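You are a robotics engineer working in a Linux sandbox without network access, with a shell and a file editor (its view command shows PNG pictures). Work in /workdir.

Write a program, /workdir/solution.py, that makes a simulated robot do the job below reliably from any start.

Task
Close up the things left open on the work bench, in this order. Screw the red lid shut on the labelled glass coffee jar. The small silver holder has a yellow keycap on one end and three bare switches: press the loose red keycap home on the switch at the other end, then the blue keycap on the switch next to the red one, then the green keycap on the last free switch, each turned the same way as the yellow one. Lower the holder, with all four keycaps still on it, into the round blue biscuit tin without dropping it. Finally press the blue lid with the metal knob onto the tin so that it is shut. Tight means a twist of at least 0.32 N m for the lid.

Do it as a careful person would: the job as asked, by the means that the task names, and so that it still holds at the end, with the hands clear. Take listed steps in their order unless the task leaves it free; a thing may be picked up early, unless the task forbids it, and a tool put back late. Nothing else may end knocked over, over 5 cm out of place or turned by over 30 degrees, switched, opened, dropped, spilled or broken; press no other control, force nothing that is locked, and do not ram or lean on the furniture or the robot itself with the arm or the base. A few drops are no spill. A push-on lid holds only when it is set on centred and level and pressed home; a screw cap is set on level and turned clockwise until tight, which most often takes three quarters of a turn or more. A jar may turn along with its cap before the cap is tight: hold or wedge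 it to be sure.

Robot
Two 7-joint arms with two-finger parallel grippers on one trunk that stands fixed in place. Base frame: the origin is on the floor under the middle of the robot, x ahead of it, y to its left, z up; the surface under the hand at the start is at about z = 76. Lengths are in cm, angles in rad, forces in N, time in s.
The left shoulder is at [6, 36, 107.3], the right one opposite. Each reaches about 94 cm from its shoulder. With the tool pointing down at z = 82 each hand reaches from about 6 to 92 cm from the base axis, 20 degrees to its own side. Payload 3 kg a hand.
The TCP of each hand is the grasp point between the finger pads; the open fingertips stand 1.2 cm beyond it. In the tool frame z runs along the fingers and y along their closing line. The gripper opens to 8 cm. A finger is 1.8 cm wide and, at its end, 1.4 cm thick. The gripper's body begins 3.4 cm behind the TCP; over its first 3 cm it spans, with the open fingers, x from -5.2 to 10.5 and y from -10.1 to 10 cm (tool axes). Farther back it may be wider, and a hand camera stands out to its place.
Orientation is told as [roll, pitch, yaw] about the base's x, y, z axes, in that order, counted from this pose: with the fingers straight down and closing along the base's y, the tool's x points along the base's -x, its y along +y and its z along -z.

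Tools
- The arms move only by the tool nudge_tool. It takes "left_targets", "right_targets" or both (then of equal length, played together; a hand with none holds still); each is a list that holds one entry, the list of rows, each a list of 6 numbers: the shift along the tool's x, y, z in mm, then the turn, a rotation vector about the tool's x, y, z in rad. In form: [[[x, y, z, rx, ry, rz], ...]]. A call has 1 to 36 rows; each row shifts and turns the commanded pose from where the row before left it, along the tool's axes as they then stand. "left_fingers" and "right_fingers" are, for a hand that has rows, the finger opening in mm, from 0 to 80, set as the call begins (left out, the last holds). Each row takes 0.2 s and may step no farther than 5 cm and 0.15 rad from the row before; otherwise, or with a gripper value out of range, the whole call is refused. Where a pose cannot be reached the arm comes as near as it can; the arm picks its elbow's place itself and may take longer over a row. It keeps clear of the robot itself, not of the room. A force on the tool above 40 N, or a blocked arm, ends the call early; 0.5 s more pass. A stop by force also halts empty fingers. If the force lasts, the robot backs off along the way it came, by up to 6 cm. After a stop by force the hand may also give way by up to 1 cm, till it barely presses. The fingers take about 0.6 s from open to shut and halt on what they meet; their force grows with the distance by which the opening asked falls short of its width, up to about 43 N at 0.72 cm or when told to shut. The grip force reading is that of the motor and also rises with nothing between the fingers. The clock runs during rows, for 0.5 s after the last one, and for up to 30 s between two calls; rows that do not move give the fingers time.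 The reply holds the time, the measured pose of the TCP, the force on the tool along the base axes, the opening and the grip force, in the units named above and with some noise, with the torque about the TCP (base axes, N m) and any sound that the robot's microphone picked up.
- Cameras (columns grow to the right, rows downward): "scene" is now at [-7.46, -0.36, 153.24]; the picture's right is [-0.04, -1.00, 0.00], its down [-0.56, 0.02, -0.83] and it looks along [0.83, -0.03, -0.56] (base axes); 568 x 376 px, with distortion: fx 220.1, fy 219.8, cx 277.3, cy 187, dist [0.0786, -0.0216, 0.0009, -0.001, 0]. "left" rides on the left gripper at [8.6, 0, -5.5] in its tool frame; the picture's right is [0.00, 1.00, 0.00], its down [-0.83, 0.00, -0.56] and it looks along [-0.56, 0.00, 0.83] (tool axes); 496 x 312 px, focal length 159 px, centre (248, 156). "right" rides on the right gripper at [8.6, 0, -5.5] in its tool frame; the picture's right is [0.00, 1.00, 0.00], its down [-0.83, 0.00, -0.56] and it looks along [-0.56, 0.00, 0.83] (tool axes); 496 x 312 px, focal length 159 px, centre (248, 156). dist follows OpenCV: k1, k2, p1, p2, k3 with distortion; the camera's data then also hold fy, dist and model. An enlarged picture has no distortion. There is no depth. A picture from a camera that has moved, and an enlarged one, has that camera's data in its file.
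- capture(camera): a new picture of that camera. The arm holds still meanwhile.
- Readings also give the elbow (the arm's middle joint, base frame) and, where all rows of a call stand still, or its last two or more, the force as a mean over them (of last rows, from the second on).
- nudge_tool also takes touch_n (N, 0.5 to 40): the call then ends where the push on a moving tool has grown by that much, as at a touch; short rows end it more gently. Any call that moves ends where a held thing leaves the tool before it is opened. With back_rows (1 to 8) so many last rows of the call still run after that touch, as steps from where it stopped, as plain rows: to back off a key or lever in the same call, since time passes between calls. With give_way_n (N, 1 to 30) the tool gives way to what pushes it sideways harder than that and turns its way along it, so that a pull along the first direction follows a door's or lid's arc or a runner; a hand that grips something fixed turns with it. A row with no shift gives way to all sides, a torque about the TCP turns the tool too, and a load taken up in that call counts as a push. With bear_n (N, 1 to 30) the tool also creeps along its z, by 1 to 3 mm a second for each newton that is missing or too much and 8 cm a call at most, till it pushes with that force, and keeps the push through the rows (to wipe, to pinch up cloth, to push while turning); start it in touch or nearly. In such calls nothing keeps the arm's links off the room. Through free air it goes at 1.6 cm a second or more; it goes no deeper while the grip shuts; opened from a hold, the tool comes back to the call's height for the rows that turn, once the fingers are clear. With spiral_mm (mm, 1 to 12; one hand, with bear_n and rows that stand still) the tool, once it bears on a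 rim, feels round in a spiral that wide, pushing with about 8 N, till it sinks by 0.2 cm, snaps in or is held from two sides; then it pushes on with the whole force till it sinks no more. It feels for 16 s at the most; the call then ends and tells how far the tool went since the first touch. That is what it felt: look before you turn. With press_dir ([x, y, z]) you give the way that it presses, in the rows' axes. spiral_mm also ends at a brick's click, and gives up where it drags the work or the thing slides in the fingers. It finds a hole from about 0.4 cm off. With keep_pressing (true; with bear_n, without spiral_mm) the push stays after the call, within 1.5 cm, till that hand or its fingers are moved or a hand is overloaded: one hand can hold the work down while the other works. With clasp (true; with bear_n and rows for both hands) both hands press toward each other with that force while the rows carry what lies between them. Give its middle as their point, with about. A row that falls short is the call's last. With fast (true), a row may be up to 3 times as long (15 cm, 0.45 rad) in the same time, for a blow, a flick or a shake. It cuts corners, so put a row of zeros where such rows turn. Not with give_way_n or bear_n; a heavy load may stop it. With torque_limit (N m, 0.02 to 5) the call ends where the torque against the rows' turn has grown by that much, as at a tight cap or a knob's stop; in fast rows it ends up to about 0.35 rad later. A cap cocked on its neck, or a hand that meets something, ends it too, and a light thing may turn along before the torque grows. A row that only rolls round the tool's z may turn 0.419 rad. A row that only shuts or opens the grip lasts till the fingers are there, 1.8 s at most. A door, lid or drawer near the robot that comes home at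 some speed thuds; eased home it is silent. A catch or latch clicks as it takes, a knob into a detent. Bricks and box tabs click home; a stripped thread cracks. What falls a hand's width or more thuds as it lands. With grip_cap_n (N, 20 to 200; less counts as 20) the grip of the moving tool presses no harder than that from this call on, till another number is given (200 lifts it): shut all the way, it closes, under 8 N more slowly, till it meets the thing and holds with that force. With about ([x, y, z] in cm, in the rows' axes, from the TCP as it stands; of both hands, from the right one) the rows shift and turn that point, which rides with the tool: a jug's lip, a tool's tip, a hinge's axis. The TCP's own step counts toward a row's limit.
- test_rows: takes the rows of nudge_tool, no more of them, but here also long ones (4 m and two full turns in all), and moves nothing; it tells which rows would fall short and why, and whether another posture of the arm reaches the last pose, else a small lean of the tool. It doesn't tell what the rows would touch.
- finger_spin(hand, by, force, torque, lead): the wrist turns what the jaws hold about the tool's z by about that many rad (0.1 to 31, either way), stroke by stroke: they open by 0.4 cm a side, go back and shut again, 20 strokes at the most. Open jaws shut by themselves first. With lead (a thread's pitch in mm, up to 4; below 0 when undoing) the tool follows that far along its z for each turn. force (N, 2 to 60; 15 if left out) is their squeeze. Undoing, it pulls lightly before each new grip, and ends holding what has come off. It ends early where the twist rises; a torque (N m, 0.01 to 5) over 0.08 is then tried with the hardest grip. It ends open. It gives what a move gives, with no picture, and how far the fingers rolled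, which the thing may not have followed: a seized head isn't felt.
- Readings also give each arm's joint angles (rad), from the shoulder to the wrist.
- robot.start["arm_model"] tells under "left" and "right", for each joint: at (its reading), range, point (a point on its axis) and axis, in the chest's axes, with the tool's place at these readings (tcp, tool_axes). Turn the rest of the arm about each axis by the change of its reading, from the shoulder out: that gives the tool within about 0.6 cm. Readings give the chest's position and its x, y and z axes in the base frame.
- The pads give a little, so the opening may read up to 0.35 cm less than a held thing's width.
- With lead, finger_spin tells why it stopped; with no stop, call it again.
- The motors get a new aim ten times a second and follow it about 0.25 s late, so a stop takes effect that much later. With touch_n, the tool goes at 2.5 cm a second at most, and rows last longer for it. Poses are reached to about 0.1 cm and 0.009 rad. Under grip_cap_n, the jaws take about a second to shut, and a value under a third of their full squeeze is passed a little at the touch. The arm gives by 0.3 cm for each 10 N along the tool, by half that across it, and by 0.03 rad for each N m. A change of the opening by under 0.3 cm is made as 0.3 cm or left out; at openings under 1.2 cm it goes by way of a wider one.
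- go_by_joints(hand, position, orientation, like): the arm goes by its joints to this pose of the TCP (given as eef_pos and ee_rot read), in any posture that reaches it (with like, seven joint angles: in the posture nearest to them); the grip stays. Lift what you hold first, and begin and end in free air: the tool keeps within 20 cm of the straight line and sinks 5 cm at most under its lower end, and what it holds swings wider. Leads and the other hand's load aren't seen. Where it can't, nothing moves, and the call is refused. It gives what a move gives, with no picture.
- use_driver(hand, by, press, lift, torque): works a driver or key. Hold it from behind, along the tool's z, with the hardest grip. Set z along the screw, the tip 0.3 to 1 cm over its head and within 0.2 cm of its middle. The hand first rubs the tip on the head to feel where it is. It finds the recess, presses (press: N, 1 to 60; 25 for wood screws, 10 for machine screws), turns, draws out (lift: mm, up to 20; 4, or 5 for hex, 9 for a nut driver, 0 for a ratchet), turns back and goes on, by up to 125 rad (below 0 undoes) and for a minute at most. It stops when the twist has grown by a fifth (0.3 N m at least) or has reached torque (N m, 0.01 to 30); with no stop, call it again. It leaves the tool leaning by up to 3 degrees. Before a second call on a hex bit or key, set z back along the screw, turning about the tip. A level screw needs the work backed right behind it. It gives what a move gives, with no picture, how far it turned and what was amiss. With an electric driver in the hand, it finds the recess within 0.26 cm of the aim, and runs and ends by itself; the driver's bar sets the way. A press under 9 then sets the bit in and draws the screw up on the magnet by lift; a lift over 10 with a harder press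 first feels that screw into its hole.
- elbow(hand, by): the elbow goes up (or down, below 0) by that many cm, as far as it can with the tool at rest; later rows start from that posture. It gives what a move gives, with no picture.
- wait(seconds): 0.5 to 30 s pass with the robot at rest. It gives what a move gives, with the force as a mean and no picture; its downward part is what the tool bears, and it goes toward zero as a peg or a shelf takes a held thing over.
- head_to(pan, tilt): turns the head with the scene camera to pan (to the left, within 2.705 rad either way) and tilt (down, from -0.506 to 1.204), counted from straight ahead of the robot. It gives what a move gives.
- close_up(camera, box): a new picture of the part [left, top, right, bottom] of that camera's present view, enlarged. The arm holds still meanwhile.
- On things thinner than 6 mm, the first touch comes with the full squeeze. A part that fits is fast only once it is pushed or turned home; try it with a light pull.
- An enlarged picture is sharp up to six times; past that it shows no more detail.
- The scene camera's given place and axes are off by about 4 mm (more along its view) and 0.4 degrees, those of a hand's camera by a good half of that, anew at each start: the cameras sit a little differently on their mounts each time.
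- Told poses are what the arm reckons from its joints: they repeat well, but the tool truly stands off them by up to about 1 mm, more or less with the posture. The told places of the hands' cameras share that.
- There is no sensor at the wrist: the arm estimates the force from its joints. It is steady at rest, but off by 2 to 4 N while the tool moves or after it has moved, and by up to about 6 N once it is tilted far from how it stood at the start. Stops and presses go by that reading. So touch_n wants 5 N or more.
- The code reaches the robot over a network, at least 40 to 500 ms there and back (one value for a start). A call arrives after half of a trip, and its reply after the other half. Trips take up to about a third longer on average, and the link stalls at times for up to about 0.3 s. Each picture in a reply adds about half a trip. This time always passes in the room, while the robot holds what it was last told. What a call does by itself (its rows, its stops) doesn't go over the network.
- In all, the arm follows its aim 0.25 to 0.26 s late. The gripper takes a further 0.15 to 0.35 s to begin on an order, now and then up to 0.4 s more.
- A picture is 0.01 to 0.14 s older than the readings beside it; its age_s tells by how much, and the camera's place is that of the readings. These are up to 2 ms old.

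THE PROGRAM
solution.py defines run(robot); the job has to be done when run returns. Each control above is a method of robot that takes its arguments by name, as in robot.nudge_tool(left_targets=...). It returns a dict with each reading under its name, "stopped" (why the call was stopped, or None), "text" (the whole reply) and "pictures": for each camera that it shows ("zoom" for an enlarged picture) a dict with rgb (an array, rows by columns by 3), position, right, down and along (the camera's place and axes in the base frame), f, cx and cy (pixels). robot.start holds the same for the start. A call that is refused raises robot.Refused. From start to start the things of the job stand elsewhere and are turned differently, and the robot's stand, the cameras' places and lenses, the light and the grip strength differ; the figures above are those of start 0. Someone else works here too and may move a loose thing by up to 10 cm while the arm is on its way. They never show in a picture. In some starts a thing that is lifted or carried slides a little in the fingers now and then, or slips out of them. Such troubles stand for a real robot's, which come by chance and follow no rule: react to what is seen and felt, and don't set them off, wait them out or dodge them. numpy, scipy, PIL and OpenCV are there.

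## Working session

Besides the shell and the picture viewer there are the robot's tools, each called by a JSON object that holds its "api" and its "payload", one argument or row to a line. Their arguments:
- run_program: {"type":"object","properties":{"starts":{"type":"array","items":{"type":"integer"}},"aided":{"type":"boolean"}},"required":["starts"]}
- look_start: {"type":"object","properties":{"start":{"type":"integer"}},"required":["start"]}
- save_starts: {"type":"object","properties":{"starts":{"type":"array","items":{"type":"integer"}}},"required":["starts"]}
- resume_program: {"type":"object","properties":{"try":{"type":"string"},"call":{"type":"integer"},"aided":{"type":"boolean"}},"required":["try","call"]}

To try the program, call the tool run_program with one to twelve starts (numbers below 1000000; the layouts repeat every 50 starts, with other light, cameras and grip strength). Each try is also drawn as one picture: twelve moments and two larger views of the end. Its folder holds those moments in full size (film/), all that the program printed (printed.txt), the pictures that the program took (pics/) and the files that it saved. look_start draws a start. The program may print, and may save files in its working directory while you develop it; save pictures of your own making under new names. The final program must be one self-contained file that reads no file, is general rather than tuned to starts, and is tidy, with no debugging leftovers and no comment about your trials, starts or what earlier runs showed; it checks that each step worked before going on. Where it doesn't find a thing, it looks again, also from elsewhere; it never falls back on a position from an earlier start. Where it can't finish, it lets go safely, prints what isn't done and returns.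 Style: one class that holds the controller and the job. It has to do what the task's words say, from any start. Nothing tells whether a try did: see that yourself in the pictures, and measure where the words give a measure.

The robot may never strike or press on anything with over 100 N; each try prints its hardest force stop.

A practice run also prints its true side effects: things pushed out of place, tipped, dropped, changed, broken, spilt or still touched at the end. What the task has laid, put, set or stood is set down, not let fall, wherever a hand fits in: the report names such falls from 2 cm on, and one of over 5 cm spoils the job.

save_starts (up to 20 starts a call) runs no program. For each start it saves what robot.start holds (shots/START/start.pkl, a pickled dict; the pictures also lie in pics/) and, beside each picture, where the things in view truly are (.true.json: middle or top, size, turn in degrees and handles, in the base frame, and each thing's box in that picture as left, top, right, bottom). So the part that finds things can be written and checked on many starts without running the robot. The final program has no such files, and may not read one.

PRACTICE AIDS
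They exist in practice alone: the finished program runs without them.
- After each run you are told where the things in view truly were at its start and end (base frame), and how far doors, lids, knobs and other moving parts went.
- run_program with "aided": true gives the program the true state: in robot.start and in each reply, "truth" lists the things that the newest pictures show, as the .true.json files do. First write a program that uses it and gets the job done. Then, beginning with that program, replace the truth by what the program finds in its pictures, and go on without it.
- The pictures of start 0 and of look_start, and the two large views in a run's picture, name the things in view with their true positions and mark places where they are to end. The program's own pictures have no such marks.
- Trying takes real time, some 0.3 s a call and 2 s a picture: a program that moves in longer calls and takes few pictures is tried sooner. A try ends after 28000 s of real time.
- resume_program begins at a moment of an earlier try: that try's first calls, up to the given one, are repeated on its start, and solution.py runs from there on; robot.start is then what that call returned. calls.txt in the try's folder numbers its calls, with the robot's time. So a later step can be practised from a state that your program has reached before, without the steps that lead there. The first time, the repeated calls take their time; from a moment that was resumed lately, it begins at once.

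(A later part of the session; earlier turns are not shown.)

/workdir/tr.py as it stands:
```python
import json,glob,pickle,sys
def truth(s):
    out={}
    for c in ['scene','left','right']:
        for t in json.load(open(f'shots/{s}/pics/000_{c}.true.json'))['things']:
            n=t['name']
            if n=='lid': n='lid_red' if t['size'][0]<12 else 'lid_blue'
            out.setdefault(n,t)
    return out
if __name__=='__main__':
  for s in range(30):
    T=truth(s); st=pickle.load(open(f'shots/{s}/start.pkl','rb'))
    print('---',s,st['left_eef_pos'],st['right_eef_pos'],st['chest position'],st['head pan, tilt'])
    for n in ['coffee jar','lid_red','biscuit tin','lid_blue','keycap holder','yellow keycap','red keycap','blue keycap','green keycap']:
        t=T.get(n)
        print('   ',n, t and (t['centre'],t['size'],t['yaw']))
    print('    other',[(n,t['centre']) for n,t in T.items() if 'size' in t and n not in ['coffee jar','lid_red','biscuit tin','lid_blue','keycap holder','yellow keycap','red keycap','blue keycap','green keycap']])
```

View /tmp/m.png

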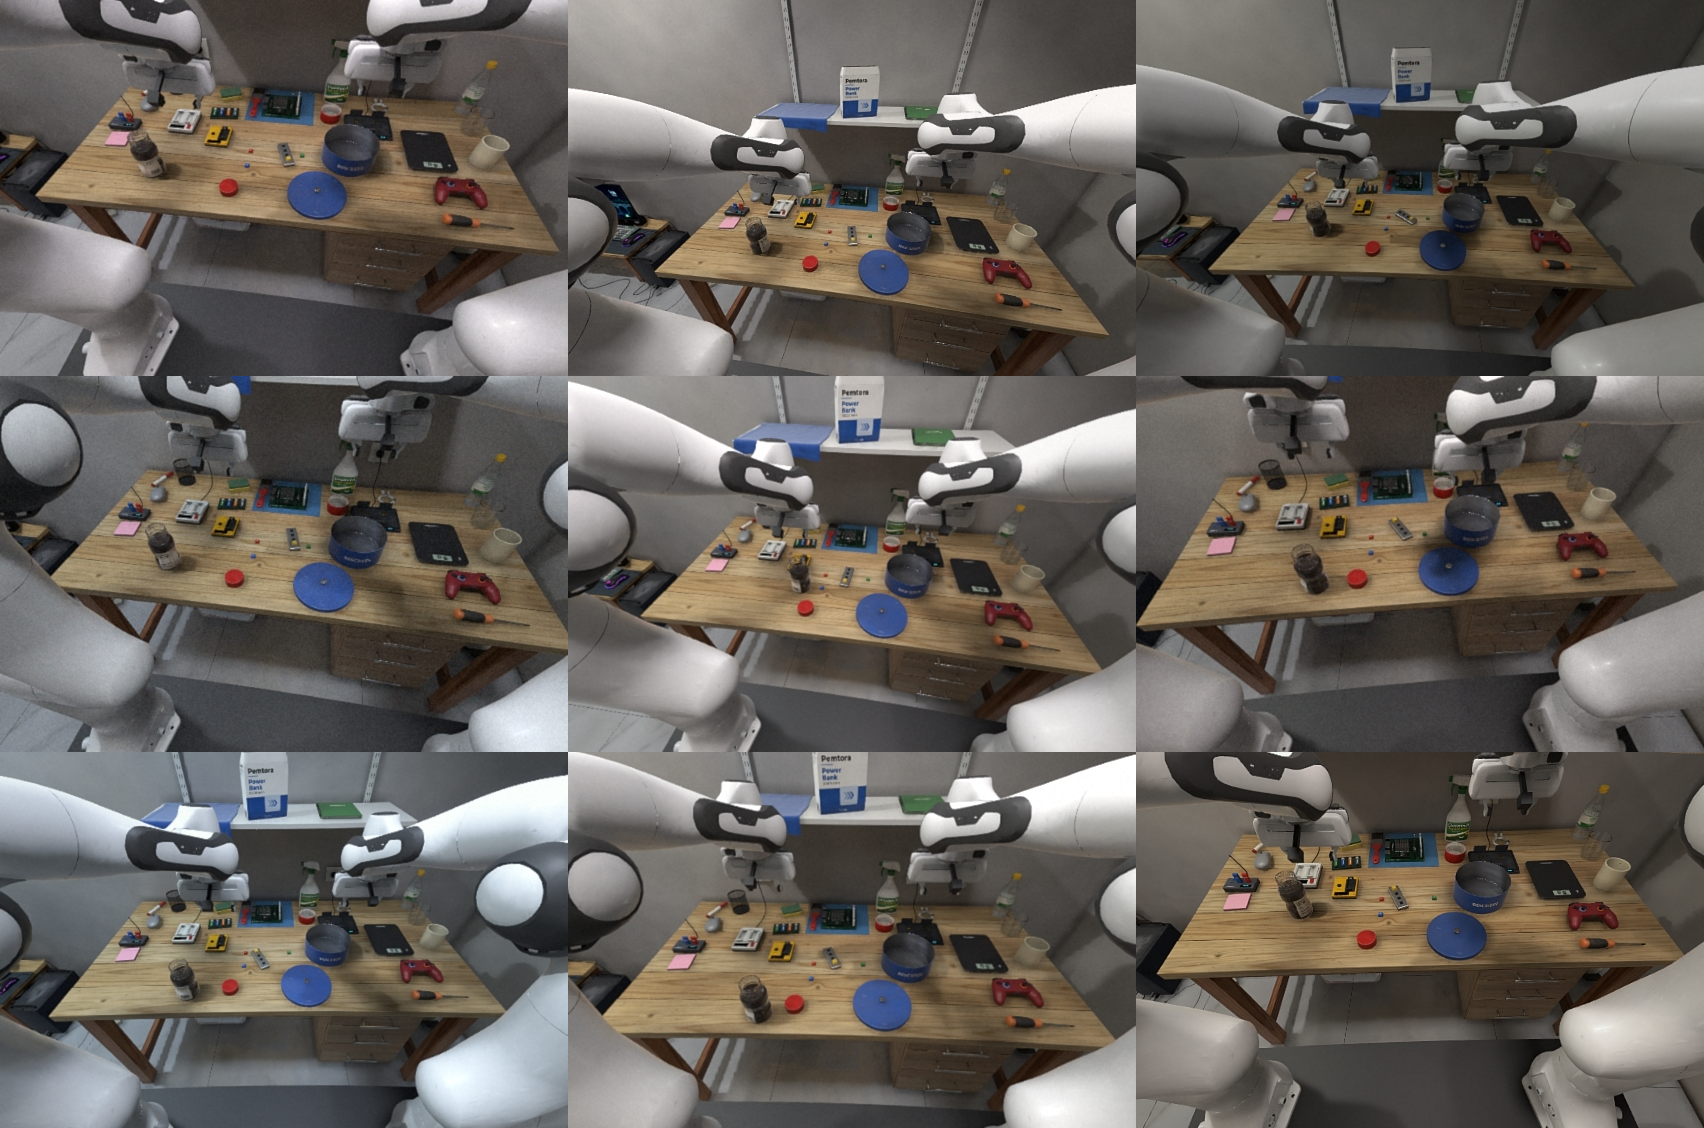

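```bash
cd /workdir; cat > solution.py <<'E'
import numpy as np, cv2, os, pickle
from scipy.spatial.transform import Rotation as Rot
R0=np.diag([-1.,1,-1])
def pose(r,h): return np.array(r[h+'_eef_pos']), Rot.from_euler('xyz',r[h+'_ee_rot']).as_matrix()@R0
def rows(p,R,p1,R1):
    rv=Rot.from_matrix(R.T@R1).as_rotvec()
    n=int(max(1,np.ceil(np.linalg.norm(p1-p)/3),np.ceil(np.linalg.norm(rv)/.12)))
    out=[]
    for i in range(n):
        Ri=R@Rot.from_rotvec(rv*i/n).as_matrix()
        out.append([*(Ri.T@(p1-p)/n*10),*(rv/n)])
    return [[float(x) for x in r] for r in out]
def run(robot):
    print(os.getcwd(), os.listdir('.'), os.path.exists('/workdir/tr.py'))
    print([a for a in dir(robot) if not a.startswith('_')])
    r=robot.start
    print(r.keys())
    r=robot.head_to(pan=0.1,tilt=0.85); print(r['text'], r['pictures'].keys())
    r=robot.close_up(camera='scene',box=[160,100,400,260]); print(r['text'],{k:v for k,v in r['pictures']['zoom'].items() if k!='rgb'},r['pictures']['zoom']['rgb'].shape)
    p,R=pose(r if 'left_eef_pos' in r else robot.start,'left')
    r=robot.nudge_tool(left_targets=[rows(p,R,np.array([62,10,100.]),R0)]); print(r['text'], r['pictures'].keys())
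    p,R=pose(r,'left')
    r=robot.nudge_tool(left_targets=[rows(p,R,np.array([70,8,86.]),R0)]); print(r['text'], r['pictures'].keys())
    r=robot.capture(camera='left'); print(r['text'])
    r=robot.close_up(camera='left',box=[188,90,308,230]); print(r['text'],{k:v for k,v in r['pictures']['zoom'].items() if k!='rgb'},r['pictures']['zoom']['rgb'].shape)
    r=robot.close_up(camera='left',box=[310,100,400,160]); print(r['text'],{k:v for k,v in r['pictures']['zoom'].items() if k!='rgb'},r['pictures']['zoom']['rgb'].shape)
    print(r.get('truth'))
E
```

```text
(no output)
```

{"api": "run_program", "payload": {
  "starts": [0],
  "aided": true
}}

```text
start 0: the program ran to its end; ended at 6 s after 7 calls; force stops 0; side effects: none; picture: runs/003_start0/film.png
truly, at the start (base frame, cm): coffee jar middle [53.9, 33.1, 84.1], turned 173.0 degrees; keycap holder middle [71.3, 8.0, 77.0], turned -10.0 degrees; biscuit tin middle [70.0, -17.0, 80.2], turned -90.0 degrees; lid middle [49.0, 24.0, 77.3], turned -90.0 degrees; lid middle [50.5, -6.0, 77.7], turned -90.0 degrees; blue keycap middle [61.0, 20.0, 76.5], turned 0.0 degrees; spare direction pad middle [58.1, -47.1, 80.3], slid to -0.0 (shut 0.0, open 0.2); spare blue thumb stick middle [57.2, -49.0, 81.1], turned to 0.0 degrees (shut 0.0, open 22.0); green keycap middle [69.0, 0.0, 76.5], turned 0.0 degrees; spare back bumper middle [60.5, -48.0, 79.8], slid to -0.0 (shut 0.0, open 0.1); red keycap middle [69.0, 20.0, 76.5], turned 0.0 degrees; game controller middle [55.9, -52.0, 78.2], turned -90.0 degrees; spare orange thumb stick middle [57.2, -54.7, 81.1], turned to 0.0 degrees (shut 0.0, open 22.0); test button middle [75.0, 36.2, 78.1], slid to -0.0 (shut 0.0, open 0.2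); cell tester middle [75.0, 34.0, 77.8], turned -90.0 degrees; yellow keycap middle [75.1, 7.3, 78.5], turned -10.0 degrees
truly, at the end (base frame, cm): coffee jar middle [53.9, 33.1, 84.1], turned 173.0 degrees; keycap holder middle [71.3, 8.0, 77.0], turned -10.0 degrees; biscuit tin middle [70.0, -17.0, 80.2], turned -90.0 degrees; yellow keycap middle [75.1, 7.3, 78.5], turned -10.0 degrees; green keycap middle [69.0, 0.0, 76.5], turned 0.0 degrees; red keycap middle [69.0, 20.0, 76.5], turned 0.0 degrees; blue keycap middle [61.0, 20.0, 76.5], turned 0.0 degrees; tester bay spring middle [72.5, 32.0, 78.7], slid to -0.0 (shut 0.0, open 0.3); lid middle [50.5, -6.0, 77.7], turned -90.0 degrees; lid middle [49.0, 24.0, 77.3], turned -90.0 degrees; coin cell middle [96.0, 12.0, 76.9], turned -90.0 degrees; cell tester middle [75.0, 34.0, 77.8], turned -90.0 degrees; test button middle [75.0, 36.2, 78.1], slid to -0.0 (shut 0.0, open 0.2); black memory module middle [100.0, 6.7, 78.4], turned -90.0 degrees; white memory module middle [100.0, 3.9, 78.4], turned -90.0 degrees; ramekin middle [94.0, -10.5, 78.3], turned -90.0 degrees
truly, parts that move: spare direction pad slides from 0 (shut) to 2 (open) mm: -0 at the start, -0 to -0 on the way, -0 at the end; spare blue thumb stick turns from 0 (shut) to 22 (open) degrees: 0 at the start, 0 to 0 on the way, 0 at the end; spare back bumper slides from 0 (shut) to 1 (open) mm: -0 at the start, -0 to -0 on the way, -0 at the end; spare orange thumb stick turns from 0 (shut) to 22 (open) degrees: 0 at the start, 0 to 0 on the way, 0 at the end; test button slides from 0 (shut) to 2 (open) mm: -0 at the start, -0 to -0 on the way, -0 at the end; tester bay spring slides from 0 (shut) to 3 (open) mm: -0 at the start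, -0 to -0 on the way, -0 at the end
20 times; it has an f, cx and cy of its own {'position': array([61.39,  8.06, 91.48]), 'right': array([ 2.0e-04,  1.0e+00, -4.1e-03]), 'down': array([0.8252, 0.0021, 0.5648]), 'along': array([ 0.5648, -0.0035, -0.8252]), 'f': 828.2, 'cx': -308.4, 'cy': 291.2, 'age_s': 0.029} (312, 496, 3)
[{'name': 'coffee jar', 'centre': [53.9, 33.1, 84.1], 'size': [8.0, 8.0, 16.3], 'yaw': 173.0, 'tilt': 0, 'foot_top_z': [76.0, 92.3]}, {'name': 'keycap holder', 'centre': [71.3, 8.0, 77.0], 'size': [12.0, 4.2, 2.0], 'yaw': -10.0, 'tilt': 0, 'foot_top_z': [76.0, 77.9]}, {'name': 'biscuit tin', 'centre': [70.0, -17.0, 80.2], 'size': [19.6, 19.6, 8.5], 'yaw': -90.0, 'tilt': 0, 'foot_top_z': [76.0, 84.5]}, {'name': 'yellow keycap', 'centre': [75.1, 7.3, 78.5], 'size': [1.7, 1.7, 1.0], 'yaw': -10.0, 'tilt': 0, 'foot_top_z': [78.0, 78.9]}, {'name': 'green keycap', 'centre': [69.0, 0.0, 76.5], 'size': [1.7, 1.7, 1.0], 'yaw': 0.0, 'tilt': 0, 'foot_top_z': [76.0, 76.9]}, {'name': 'red keycap', 'centre': [69.0, 20.0, 76.5], 'size': [1.7, 1.7, 1.0], 'yaw': 0.0, 'tilt': 0, 'foot_top_z': [76.0, 76.9]}, {'name': 'blue keycap', 'centre': [61.0, 20.0, 76.5], 'size': [1.7, 1.7, 1.0], 'yaw': 0.0, 'tilt': 0, 'foot_top_z': [76.0, 76.9]}, {'name': 'tester bay spring', 'centre': [72.5, 32.0, 78.7], 'moves': 'slides', 'axis': [-1.0, 0.0, 0.0], 'now': -0.0, 'shut_open': [0.0, 0.3]}, {'name': 'lid', 'centre': [50.5, -6.0, 77.7], 'size': [20.2, 20.2, 3.4], 'yaw': -90.0, 'tilt': 0, 'foot_top_z': [76.0, 79.4], 'handles': [[50.5, -6.0, 78.9]]}, {'name': 'lid', 'centre': [49.0, 24.0, 77.3], 'size': [6.6, 6.5, 2.6], 'yaw': -90.0, 'tilt': 0, 'foot_top_z': [76.0, 78.6]}, {'name': 'coin cell', 'centre': [96.0, 12.0, 76.9], 'size': [2.0, 2.0, 0.3], 'yaw': -90.0, 'tilt': 0, 'foot_top_z':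 [76.7, 77.0]}, {'name': 'cell tester', 'centre': [75.0, 34.0, 77.8], 'size': [9.0, 11.0, 3.7], 'yaw': -90.0, 'tilt': 0, 'foot_top_z': [76.0, 79.7]}, {'name': 'test button', 'centre': [75.0, 36.2, 78.1], 'handles': [[75.0, 36.2, 78.4]], 'moves': 'slides', 'axis': [0.0, 0.0, -1.0], 'now': -0.0, 'shut_open': [0.0, 0.2]}, {'name': 'black memory module', 'centre': [100.0, 6.7, 78.4], 'size': [0.7, 13.3, 3.4], 'yaw': -90.0, 'tilt': 0, 'foot_top_z': [76.7, 80.1]}, {'name': 'white memory module', 'centre': [100.0, 3.9, 78.4], 'size': [0.7, 13.3, 3.4], 'yaw': -90.0, 'tilt': 0, 'foot_top_z': [76.7, 80.1]}, {'name': 'ramekin', 'centre': [94.0, -10.5, 78.3], 'size': [9.0, 8.8, 4.6], 'yaw': -90.0, 'tilt': 0, 'foot_top_z': [76.0, 80.6]}]
```

```bash
cd /workdir; ls -R runs/003_start0; cut -c1-600 runs/003_start0/printed.txt | head -70; cat runs/003_start0/calls.txt | cut -c1-200
```

```text
runs/003_start0:
calls.txt
film
film.png
pics
printed.txt
solution.py

runs/003_start0/film:
00_0s.png
01_0s.png
02_0s.png
03_5s.png
04_5s.png
05_5s.png
06_5s.png
07_5s.png
08_5s.png
09_6s.png
10_6s.png
11_6s.png

runs/003_start0/pics:
000_left.json
000_left.png
000_right.json
000_right.png
000_scene.json
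000_scene.png
002_zoom.json
002_zoom.png
006_left.json
006_left.png
007_zoom.json
007_zoom.png
008_zoom.json
008_zoom.png
/workdir/runs/003_start0 ['.link', 'solution.py', 'printed.txt', 'pics'] True
['Refused', 'start']
dict_keys(['stopped', 'text', 'clock', 'left_eef_pos', 'left_ee_rot', 'left_contact_force', 'left_torque', 'left_finger_gap', 'left_grasp_force', 'left_joint angles', 'left_elbow', 'right_eef_pos', 'right_ee_rot', 'right_contact_force', 'right_torque', 'right_finger_gap', 'right_grasp_force', 'right_joint angles', 'right_elbow', 'chest position', 'chest axes', 'head pan, tilt', 'truth', 'pictures', 'arm_model'])
clock: 1.2
left_eef_pos: [45.45, 25.34, 106.51]
left_ee_rot: [0.0, 0.0, 0.0]
left_contact_force: [0.0, 0.1, 0.0]
left_torque: [-0.02, 0.0, 0.01]
left_finger_gap: 8.0
left_grasp_force: 0.1
left_joint angles: [0.159, -0.419, 0.099, 2.517, 0.045, 1.042, 0.227]
left_elbow: [0.59, 36.0, 139.5]
right_eef_pos: [57.03, -20.61, 105.99]
right_ee_rot: [0.0, 0.0, 0.0]
right_contact_force: [0.1, 0.2, 0.0]
right_torque: [-0.02, 0.04, -0.01]
right_finger_gap: 8.0
right_grasp_force: 0.1
right_joint angles: [0.187, -0.031, 0.105, 2.136, 0.003, 1.037, 0.291]
right_elbow: [12.9, -33.8, 139.1]
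chest position: [-0.01, -0.02, 107.31]
chest axes: [[1.0, 0.0, 0.0], [0.0, 1.0, 0.0], [0.0, 0.0, 1.0]]
head pan, tilt: [0.098, 0.85] dict_keys([])
2.37 times; it has an f, cx and cy of its own {'position': array([ -8.53,   0.77, 151.1 ]), 'right': array([ 0.0981, -0.9952,  0.    ]), 'down': array([-0.7473, -0.0736, -0.6604]), 'along': array([ 0.6572,  0.0648, -0.7509]), 'f': 522.4, 'cx': 277.4, 'cy': 204.5, 'age_s': 0.033} (377, 568, 3)
clock: 3.5
left_eef_pos: [62.03, 9.97, 100.0]
left_ee_rot: [0.003, 0.002, 0.0]
left_contact_force: [0.5, 1.4, -0.7]
left_torque: [-0.19, 0.28, 0.13]
left_finger_gap: 8.0
left_grasp_force: 0.0
left_joint angles: [0.243, 0.284, 0.208, 1.885, -0.073, 0.983, 0.483]
left_elbow: [21.71, 30.32, 135.4]
right_eef_pos: [57.0, -20.61, 106.01]
right_ee_rot: [0.0, 0.0, 0.0]
right_contact_force: [-0.1, -1.0, 1.0]
right_torque: [0.06, 0.08, 0.08]
right_finger_gap: 8.0
right_grasp_force: 0.1
right_joint angles: [0.187, -0.031, 0.105, 2.136, 0.003, 1.037, 0.291]
right_elbow: [12.9, -33.8, 139.1]
left joints allow a turn about the tool's z of: [4.712, -1.571]
chest position: [-0.02, -0.02, 107.31]
chest axes: [[1.0, 0.0, 0.0001], [0.0, 1.0, 0.0], [-0.0001, 0.0, 1.0]]
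head pan, tilt: [0.098, 0.85] dict_keys([])
clock: 5.2
left_eef_pos: [70.03, 7.92, 86.03]
left_ee_rot: [-0.004, -0.002, 0.0]
left_contact_force: [0.0, 0.3, -0.7]
left_torque: [0.01, 0.01, 0.0]
left_finger_gap: 8.0
left_grasp_force: 0.0
left_joint angles: [0.278, 0.716, 0.161, 1.583, -0.138, 0.85, 0.49]
left_elbow: [31.5, 27.39, 125.79]
right_eef_pos: [56.98, -20.6, 105.99]
right_ee_rot: [0.0, 0.0, 0.0]
right_contact_force: [0.9, -1.3, 1.3]
right_torque: [0.21, 0.13, -0.07]
right_finger_gap: 8.0
right_grasp_force: 0.2
right_joint angles: [0.187, -0.031, 0.105, 2.136, 0.003, 1.037, 0.291]
right_elbow: [12.9, -33.8, 139.1]
left joints allow a turn about the tool's z of: [4.538, -2.094]
chest position: [-0.04, -0.02, 107.31]
chest axes: [[1.0, 0.0, 0.0003], [0.0, 1.0, 0.0], [-0.0003, 0.0, 1.0]]
head pan, tilt: [0.098, 0.85] dict_keys([])
taken
2.23 times; it has an f, cx and cy of its own {'position': array([61.42,  8.05, 91.47]), 'right': array([ 3.0e-04,  1.0e+00, -3.9e-03]), 'down': array([0.8255, 0.002 , 0.5644]), 'along': array([ 0.5644, -0.0034, -0.8255]), 'f': 354.9, 'cx': 248.0, 'cy': 147.1, 'age_s': 0.04} (312, 496, 3)
5.20 times; it has an f, cx and cy of its own {'position': array([61.39,  8.06, 91.48]), 'right': array([ 2.0e-04,  1.0e+00, -4.1e-03]), 'down': array([0.8252, 0.0021, 0.5648]), 'along': array([ 0.5648, -0.0035, -0.8252]), 'f': 828.2, 'cx': -308.4, 'cy': 291.2, 'age_s': 0.029} (312, 496, 3)
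[{'name': 'coffee jar', 'centre': [53.9, 33.1, 84.1], 'size': [8.0, 8.0, 16.3], 'yaw': 173.0, 'tilt': 0, 'foot_top_z': [76.0, 92.3]}, {'name': 'keycap holder', 'centre': [71.3, 8.0, 77.0], 'size': [12.0, 4.2, 2.0], 'yaw': -10.0, 'tilt': 0, 'foot_top_z': [76.0, 77.9]}, {'name': 'biscuit tin', 'centre': [70.0, -17.0, 80.2], 'size': [19.6, 19.6, 8.5], 'yaw': -90.0, 'tilt': 0, 'foot_top_z': [76.0, 84.5]}, {'name': 'yellow keycap', 'centre': [75.1, 7.3, 78.5], 'size': [1.7, 1.7, 1.0], 'yaw': -10.0, 'tilt': 0, 'foot_top_z': [78.0, 78.9]}, {'name': 'green keycap', 'centre': [69.0, 0.0, 76.5], 'size':
1 1.2 s head_to
2 1.3 s close_up
3 3.5 s nudge_tool
4 5.2 s nudge_tool
5 5.3 s capture
6 5.4 s close_up
7 5.5 s close_up
```

```bash
cd /workdir; cat > mont.py <<'E'
import sys
from PIL import Image
def mont(files,out='/tmp/m.png',cols=2,scale=1):
    ims=[Image.open(f).convert('RGB') for f in files]
    ims=[i.resize((int(i.width*scale),int(i.height*scale)),Image.LANCZOS) for i in ims]
    w=max(i.width for i in ims);h=max(i.height for i in ims)
    W=Image.new('RGB',(w*cols,h*((len(ims)+cols-1)//cols)))
    for k,i in enumerate(ims): W.paste(i,(w*(k%cols),h*(k//cols)))
    W.save(out)
if __name__=='__main__':
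    mont(sys.argv[3:],cols=int(sys.argv[1]),scale=float(sys.argv[2]))
E
cd runs/003_start0/pics; python3 /workdir/mont.py 2 1.4 002_zoom.png 006_left.png 007_zoom.png 008_zoom.png
```

```text
(no output)
```

View /tmp/m.png

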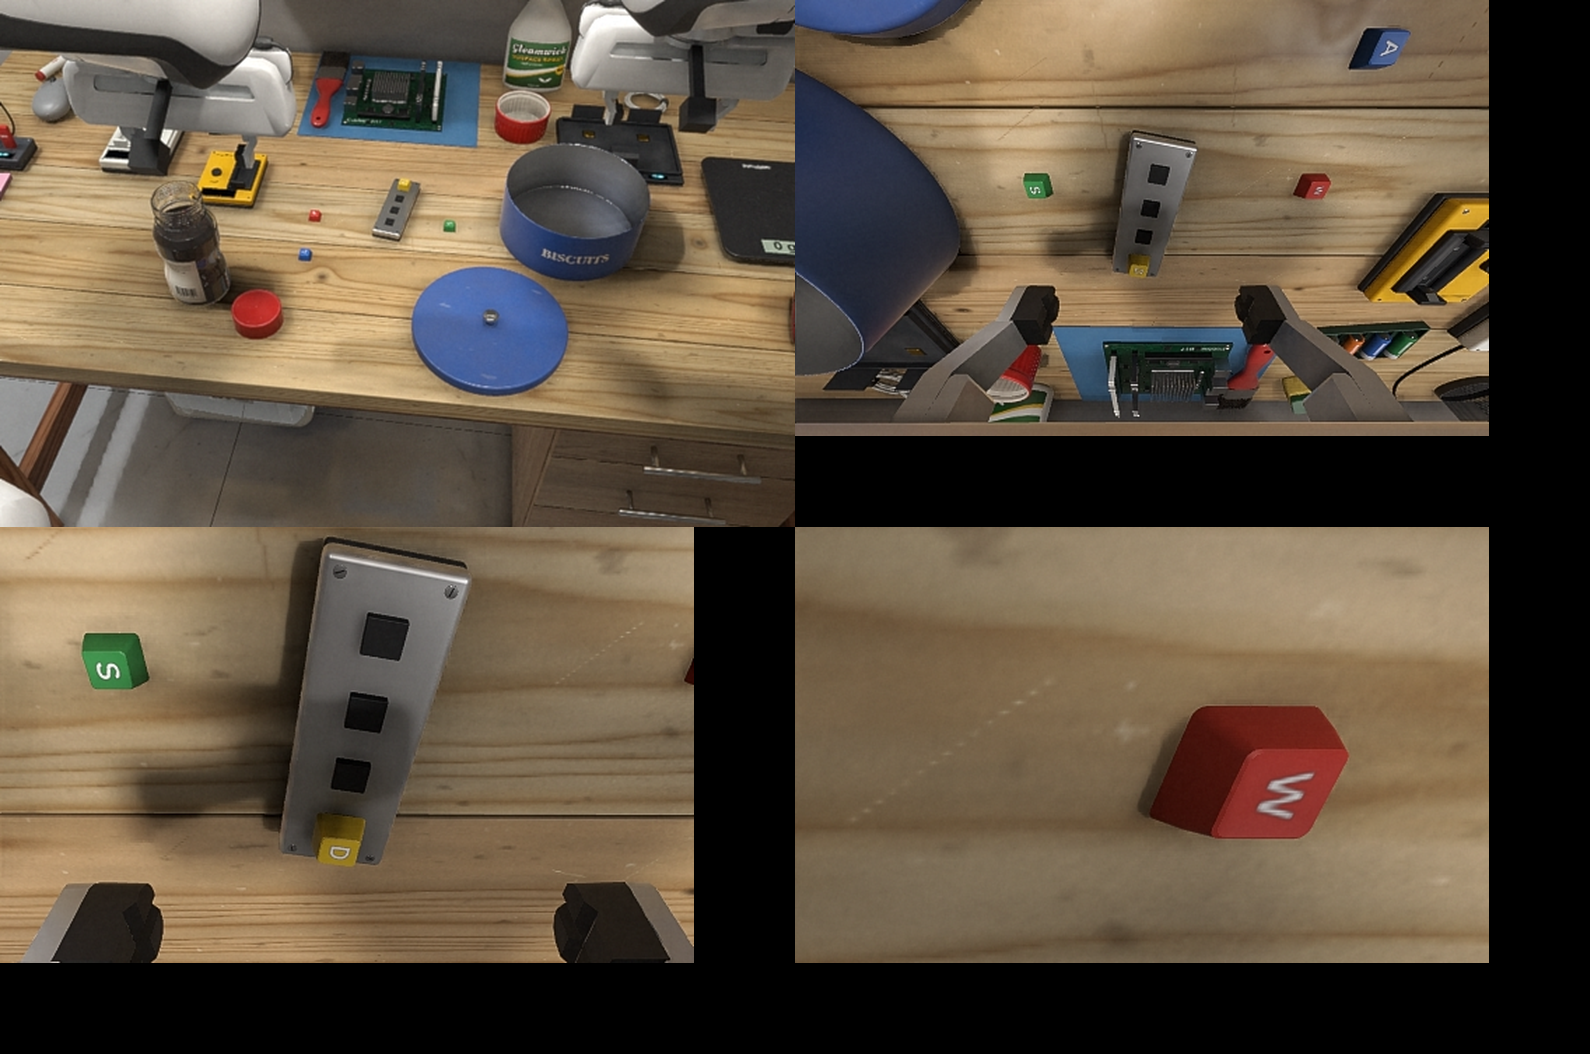

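View /workdir/runs/003_start0/film.png

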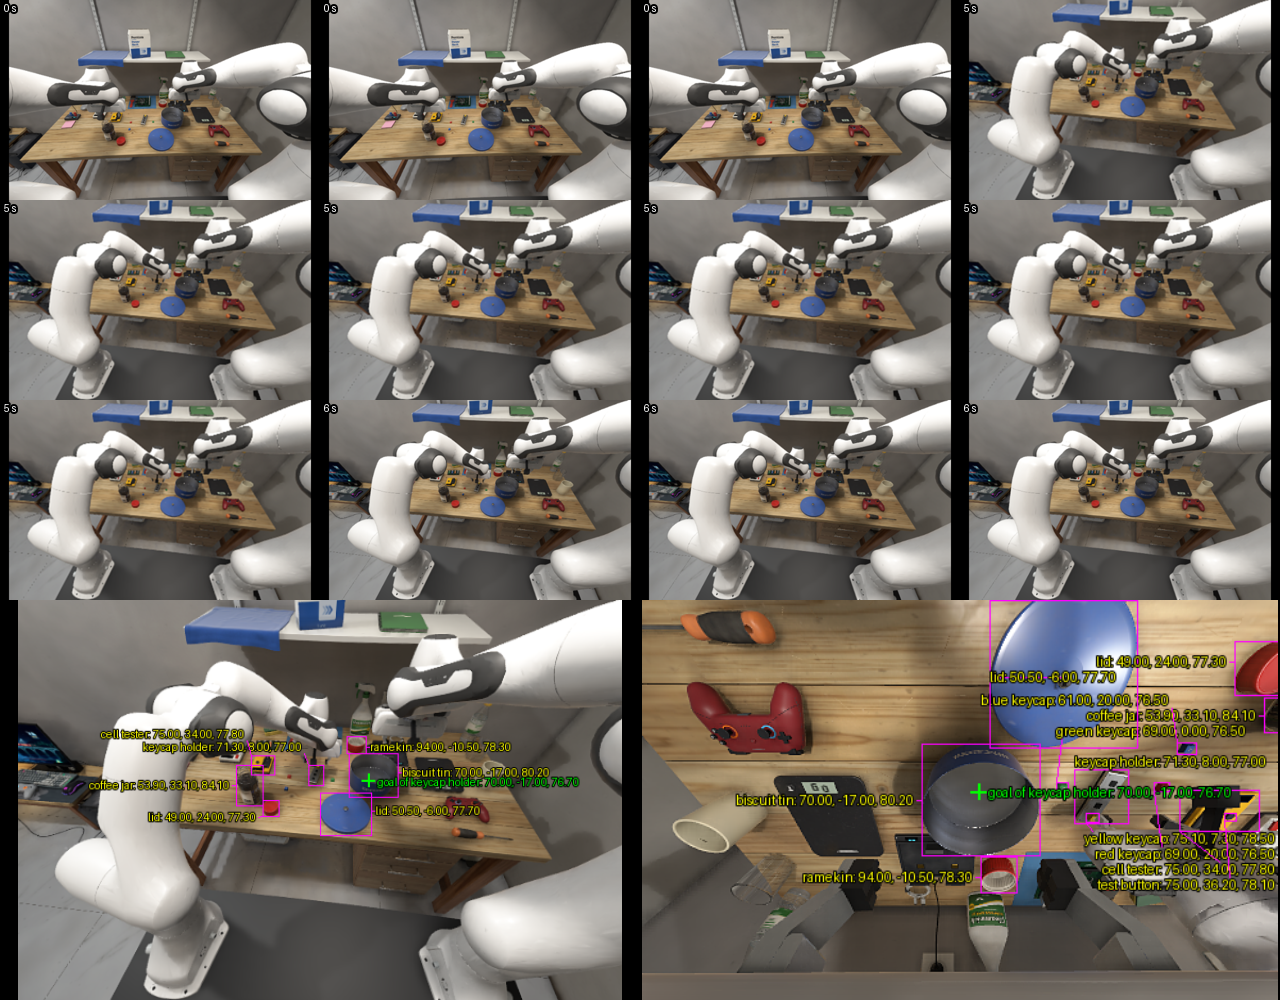

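```bash
cd /workdir; cat > lib.py <<'E'
import numpy as np, cv2, os, pickle, json
from scipy.spatial.transform import Rotation as Rot
np.set_printoptions(precision=3,suppress=True,linewidth=200)
R0=np.diag([-1.,1,-1])
def Rz(a): return Rot.from_rotvec([0,0,a]).as_matrix()
def Ry(a): return Rot.from_rotvec([0,a,0]).as_matrix()
def Rx(a): return Rot.from_rotvec([a,0,0]).as_matrix()
def down(yaw): return Rz(yaw)@R0
def rows(p,R,p1,R1,step=3,turn=.12):
    rv=Rot.from_matrix(R.T@R1).as_rotvec()
    n=int(max(1,np.ceil(np.linalg.norm(p1-p)/step),np.ceil(np.linalg.norm(rv)/turn)))
    out=[]
    for i in range(n):
        Ri=R@Rot.from_rotvec(rv*i/n).as_matrix()
        out.append([*(Ri.T@(p1-p)/n*10),*(rv/n)])
    return [[float(x) for x in r] for r in out]
def project(pic,P):
    P=np.asarray(P,float)-pic['position']
    x,y,z=P@pic['right'],P@pic['down'],P@pic['along']
    x,y=x/z,y/z
    if 'dist' in pic:
        k1,k2,p1,p2,k3=pic['dist'];r=x*x+y*y;g=1+k1*r+k2*r*r+k3*r**3
        x,y=x*g+2*p1*x*y+p2*(r+2*x*x),y*g+p1*(r+2*y*y)+2*p2*x*y
    return np.stack([pic['cx']+pic['f']*x,pic['cy']+pic.get('fy',pic['f'])*y],-1)
class Dev:
    def __init__(s,robot):
        s.robot=robot; s.r=dict(robot.start); s.n=0; s.pics={}
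    def call(s,name,**kw):
        r=getattr(s.robot,name)(**kw)
        s.r.update(r); s.last=r
        return r
    def pose(s,h): return np.array(s.r[h+'_eef_pos']), Rot.from_euler('xyz',s.r[h+'_ee_rot']).as_matrix()@R0
    def show(s,h,tag=''):
        r=s.r
        extra=[l for l in s.last['text'].split('\n') if not l.startswith(('left_','right_','chest','head','clock','left joints','right joints'))]
        print(tag,r['clock'],h,r[h+'_eef_pos'],r[h+'_ee_rot'],'F',r[h+'_contact_force'],'T',r[h+'_torque'],'gap',r[h+'_finger_gap'],r[h+'_grasp_force'],'stop',s.last['stopped'],extra)
    def move(s,h,p1=None,R1=None,fingers=None,step=3,turn=.12,tag='',hold=0,**kw):
        p,R=s.pose(h)
        p1=p if p1 is None else np.array(p1,float); R1=R if R1 is None else R1
        rs=rows(p,R,p1,R1,step,turn)+[[0.]*6]*hold
        if fingers is not None: kw[h+'_fingers']=fingers
        for i in range(0,len(rs),36):
            r=s.call('nudge_tool',**{h+'_targets':[rs[i:i+36]]},**kw)
            if r['stopped']: break
        s.show(h,tag)
        return r
    def rel(s,h,rs,fingers=None,tag='',**kw):
        if fingers is not None: kw[h+'_fingers']=fingers
        r=s.call('nudge_tool',**{h+'_targets':[[[float(x) for x in q] for q in rs]]},**kw); s.show(h,tag); return r
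    def grip(s,h,mm,n=1,**kw): return s.rel(h,[[0]*6]*n,fingers=mm,tag='grip',**kw)
    def keep(s,pic,name):
        pic=dict(pic); pic['state']={k:v for k,v in s.r.items() if k not in('pictures','arm_model','text')}
        pickle.dump(pic,open(name+'.pkl','wb')); cv2.imwrite(name+'.png',pic['rgb'][...,::-1]); return pic
    def cap(s,c,name=None):
        pic=s.call('capture',camera=c)['pictures'][c]; s.pics[c]=pic
        return s.keep(pic,name) if name else pic
    def zoom(s,c,P,half,name=None):
        pic=s.cap(c)
        u,v=project(pic,P); d=(np.asarray(P)-pic['position'])@pic['along']
        H,W=pic['rgb'].shape[:2]
        h=max(half*pic['f']/d,H/12); w=h*W/H
        box=[int(max(0,u-w)),int(max(0,v-h)),int(min(W,u+w)),int(min(H,v+h))]
        z=s.call('close_up',camera=c,box=box)['pictures']['zoom']
        return s.keep(z,name) if name else z
    def truth(s,name):
        for t in s.r.get('truth',[]):
            n=t['name']
            if n=='lid': n='lid_red' if t['size'][0]<12 else 'lid_blue'
            if n==name: return t
    def head(s,P):
        d=np.array(P,float)-[-8,0,152]
        s.call('head_to',pan=float(np.arctan2(d[1],d[0])),tilt=float(min(1.2,np.arctan2(-d[2],np.hypot(d[0],d[1])))))
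E
cat > solution.py <<'E'
import sys; sys.path.insert(0,'/workdir')
from lib import *
def run(robot):
    d=Dev(robot)
    # gripper as seen by the other hand
    d.move('left',[50,15,110],down(0))
    d.move('right',[50,-15,108],Rx(np.radians(55))@down(np.pi/2))
    d.cap('right','g0')
    d.zoom('right',[50,15,114],10,'g1')
    d.move('left',[50,15,110],down(-np.pi/2))
    d.zoom('right',[50,15,114],10,'g2')
    d.move('left',fingers=42,hold=3)
    d.zoom('right',[50,15,112],4,'g3')
    d.zoom('right',[53.9,33.1,84],10,'j1')
    d.move('left',[50,15,110],down(0),fingers=16)
    d.zoom('right',[50,15,112],4,'g4')
    d.move('left',[50,35,115],down(0),fingers=80)
    d.move('right',[54,8,88],Rx(np.radians(55))@down(np.pi/2))
    d.zoom('right',[53.9,33.1,84],10,'j2')
    d.zoom('right',[53.9,33.1,90],4,'j3')
    d.zoom('right',[49,24,77],4,'j4')
E
```

```text
(no output)
```

{"api": "run_program", "payload": {
  "starts": [0]
}}

```text
start 0: the program ran to its end; ended at 20 s after 24 calls; force stops 0; side effects: none; picture: runs/004_start0/film.png
truly, at the start (base frame, cm): coffee jar middle [53.9, 33.1, 84.1], turned 173.0 degrees; keycap holder middle [71.3, 8.0, 77.0], turned -10.0 degrees; biscuit tin middle [70.0, -17.0, 80.2], turned -90.0 degrees; lid middle [49.0, 24.0, 77.3], turned -90.0 degrees; lid middle [50.5, -6.0, 77.7], turned -90.0 degrees; blue keycap middle [61.0, 20.0, 76.5], turned 0.0 degrees; spare direction pad middle [58.1, -47.1, 80.3], slid to -0.0 (shut 0.0, open 0.2); spare blue thumb stick middle [57.2, -49.0, 81.1], turned to 0.0 degrees (shut 0.0, open 22.0); green keycap middle [69.0, 0.0, 76.5], turned 0.0 degrees; spare back bumper middle [60.5, -48.0, 79.8], slid to -0.0 (shut 0.0, open 0.1); red keycap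 middle [69.0, 20.0, 76.5], turned 0.0 degrees; game controller middle [55.9, -52.0, 78.2], turned -90.0 degrees; spare orange thumb stick middle [57.2, -54.7, 81.1], turned to 0.0 degrees (shut 0.0, open 22.0); test button middle [75.0, 36.2, 78.1], slid to -0.0 (shut 0.0, open 0.2); cell tester middle [75.0, 34.0, 77.8], turned -90.0 degrees; yellow keycap middle [75.1, 7.3, 78.5], turned -10.0 degrees
truly, at the end (base frame, cm): coffee jar middle [53.9, 33.1, 84.1], turned 173.0 degrees; keycap holder middle [71.3, 8.0, 77.0], turned -10.0 degrees; biscuit tin middle [70.0, -17.0, 80.2], turned -90.0 degrees; lid middle [50.5, -6.0, 77.7], turned -90.0 degrees; blue keycap middle [61.0, 20.0, 76.5], turned 0.0 degrees; lid middle [49.0, 24.0, 77.3], turned -90.0 degrees; green keycap middle [69.0, 0.0, 76.5], turned 0.0 degrees; red keycap middle [69.0, 20.0, 76.5], turned 0.0 degrees; yellow keycap middle [75.1, 7.3, 78.5], turned -10.0 degrees; cell tester middle [75.0, 34.0, 77.8], turned -90.0 degrees
truly, parts that move: spare direction pad slides from 0 (shut) to 2 (open) mm: -0 at the start, -0 to -0 on the way, -0 at the end; spare blue thumb stick turns from 0 (shut) to 22 (open) degrees: 0 at the start, 0 to 0 on the way, 0 at the end; spare back bumper slides from 0 (shut) to 1 (open) mm: -0 at the start, -0 to -0 on the way, -0 at the end; spare orange thumb stick turns from 0 (shut) to 22 (open) degrees: 0 at the start, 0 to 0 on the way, 0 at the end; test button slides from 0 (shut) to 2 (open) mm: -0 at the start, -0 to -0 on the way, -0 at the end
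 1.4 left [49.99, 14.97, 109.99] [0.004, 0.0, 0.0] F [0.4, 1.1, 1.1] T [-0.21, 0.22, -0.1] gap 8.0 0.0 stop None []
 4.9 right [50.08, -14.98, 107.99] [-0.007, -0.958, 1.574] F [3.8, -3.5, -0.2] T [0.35, 0.29, 0.23] gap 8.0 0.1 stop None []
 8.6 left [49.98, 14.98, 109.99] [-0.002, 0.002, -1.57] F [0.2, 0.7, -0.3] T [0.11, 0.26, -0.1] gap 8.0 0.0 stop None []
 10.7 left [49.99, 15.0, 109.99] [-0.002, 0.002, -1.567] F [0.2, 0.6, -0.2] T [0.12, 0.25, -0.11] gap 4.21 0.1 stop None []
 14.4 left [49.97, 14.99, 109.95] [-0.002, -0.003, -0.002] F [0.5, 0.4, -1.6] T [-0.04, -0.05, -0.14] gap 1.59 0.1 stop None []
 16.8 left [50.08, 35.05, 115.04] [-0.003, 0.002, -0.004] F [0.5, 0.0, -0.8] T [0.0, 0.19, -0.23] gap 7.97 0.0 stop None []
 19.5 right [53.75, 8.18, 88.09] [0.0, -0.96, 1.574] F [1.7, -2.6, 1.3] T [0.17, 0.19, 0.16] gap 8.0 0.0 stop None []
```

```bash
cd /workdir/runs/004_start0; python3 /workdir/mont.py 3 1.1 g0.png g1.png g2.png g3.png g4.png j1.png j2.png j3.png j4.png
```

```text
(no output)
```

View /tmp/m.png

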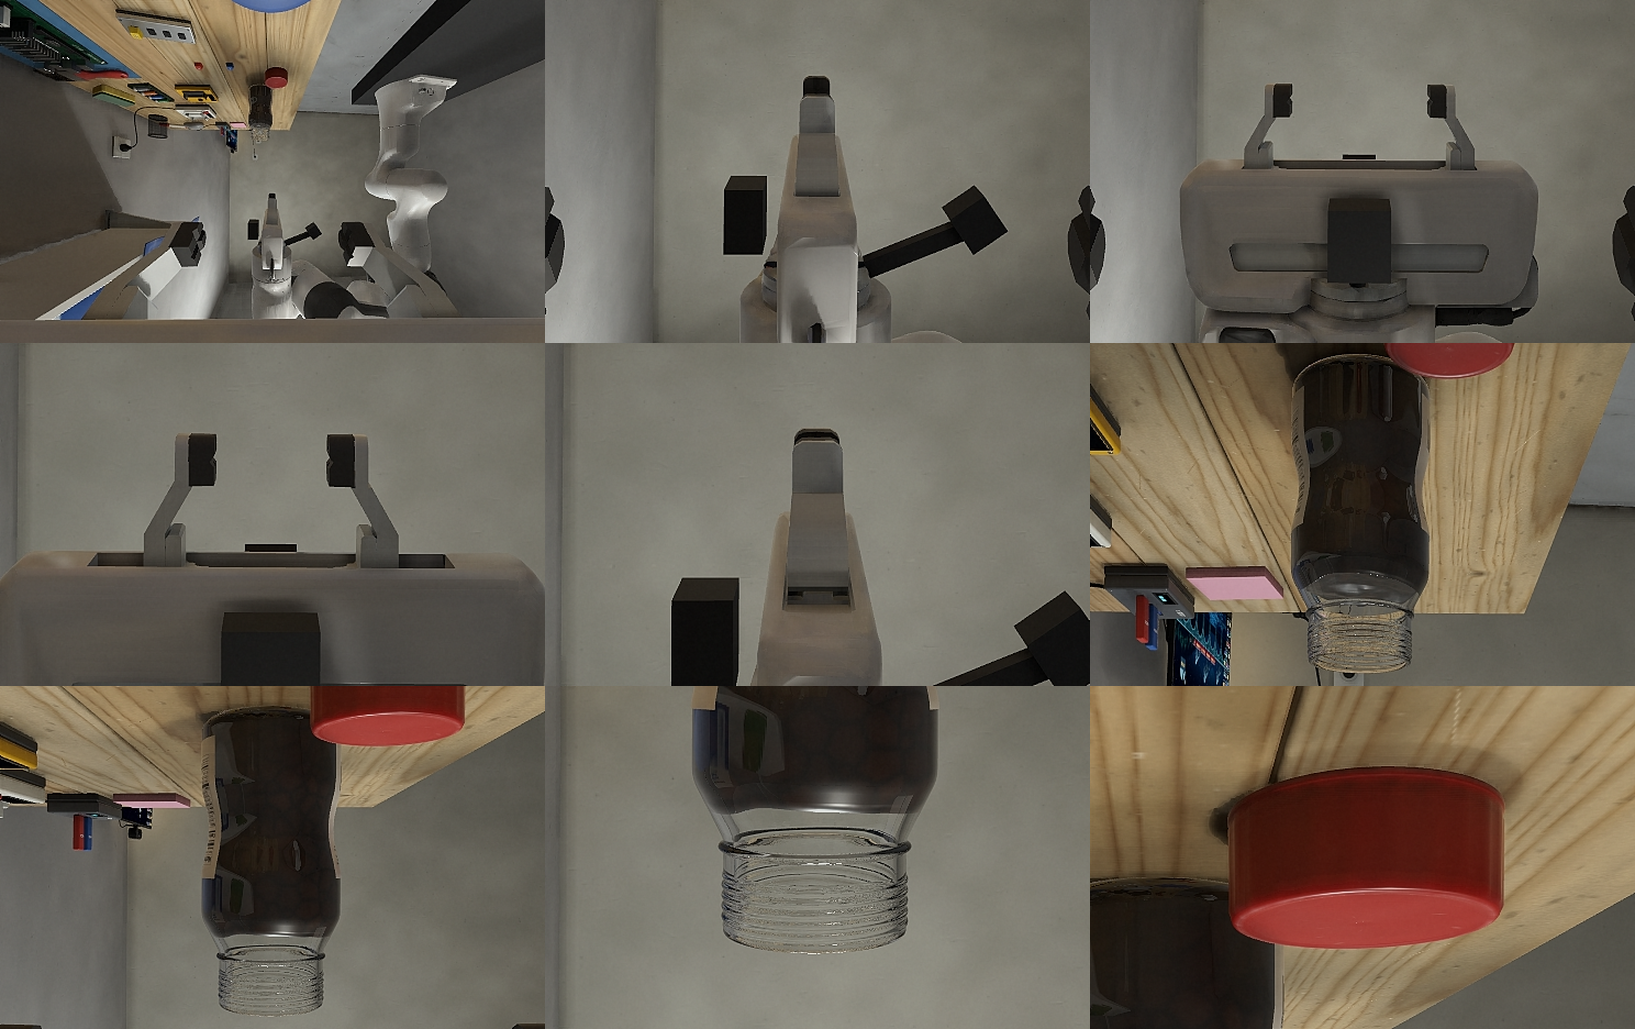

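```bash
cd /workdir; cat > rect.py <<'E'
from lib import *
def rectify(pic,o,ex,ey,w,h,ppc,grid=1):
    xs=(np.arange(int(w*ppc))+.5)/ppc-w/2; ys=h/2-(np.arange(int(h*ppc))+.5)/ppc
    X,Y=np.meshgrid(xs,ys)
    P=np.array(o)+X[...,None]*np.array(ex)+Y[...,None]*np.array(ey)
    uv=project(pic,P).astype(np.float32)-0.5
    im=cv2.remap(pic['rgb'],uv[...,0],uv[...,1],cv2.INTER_CUBIC)
    im=(255*(im/255.)**.6).astype(np.uint8)
    if grid:
        for k in range(-int(w/2),int(w/2)+1):
            x=int((k+w/2)*ppc); cv2.line(im,(x,0),(x,im.shape[0]),(0,255,255) if k%5 else (255,0,0),1) if k%grid==0 else 0
        for k in range(-int(h/2),int(h/2)+1):
            y=int((h/2-k)*ppc); cv2.line(im,(0,y),(im.shape[1],y),(0,255,255) if k%5 else (255,0,0),1) if k%grid==0 else 0
    return im
def L(f): return pickle.load(open(f,'rb'))
E
python3 - <<'E'
from rect import *
D='runs/004_start0/'
a=rectify(L(D+'j2.pkl'),[53.9,33.1,86],[1,0,0],[0,0,1],12,22,36)
b=rectify(L(D+'g1.pkl'),[50,15,115],[-1,0,0],[0,0,1],22,14,28)
c=rectify(L(D+'g2.pkl'),[50,15,115],[1,0,0],[0,0,1],22,14,28)
W=np.zeros((792,432+616,3),np.uint8);W[:,:432]=a;W[:392,432:]=b;W[400:,432:]=c
cv2.imwrite('/tmp/m.png',W[...,::-1])
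E
```

```text
(no output)
```

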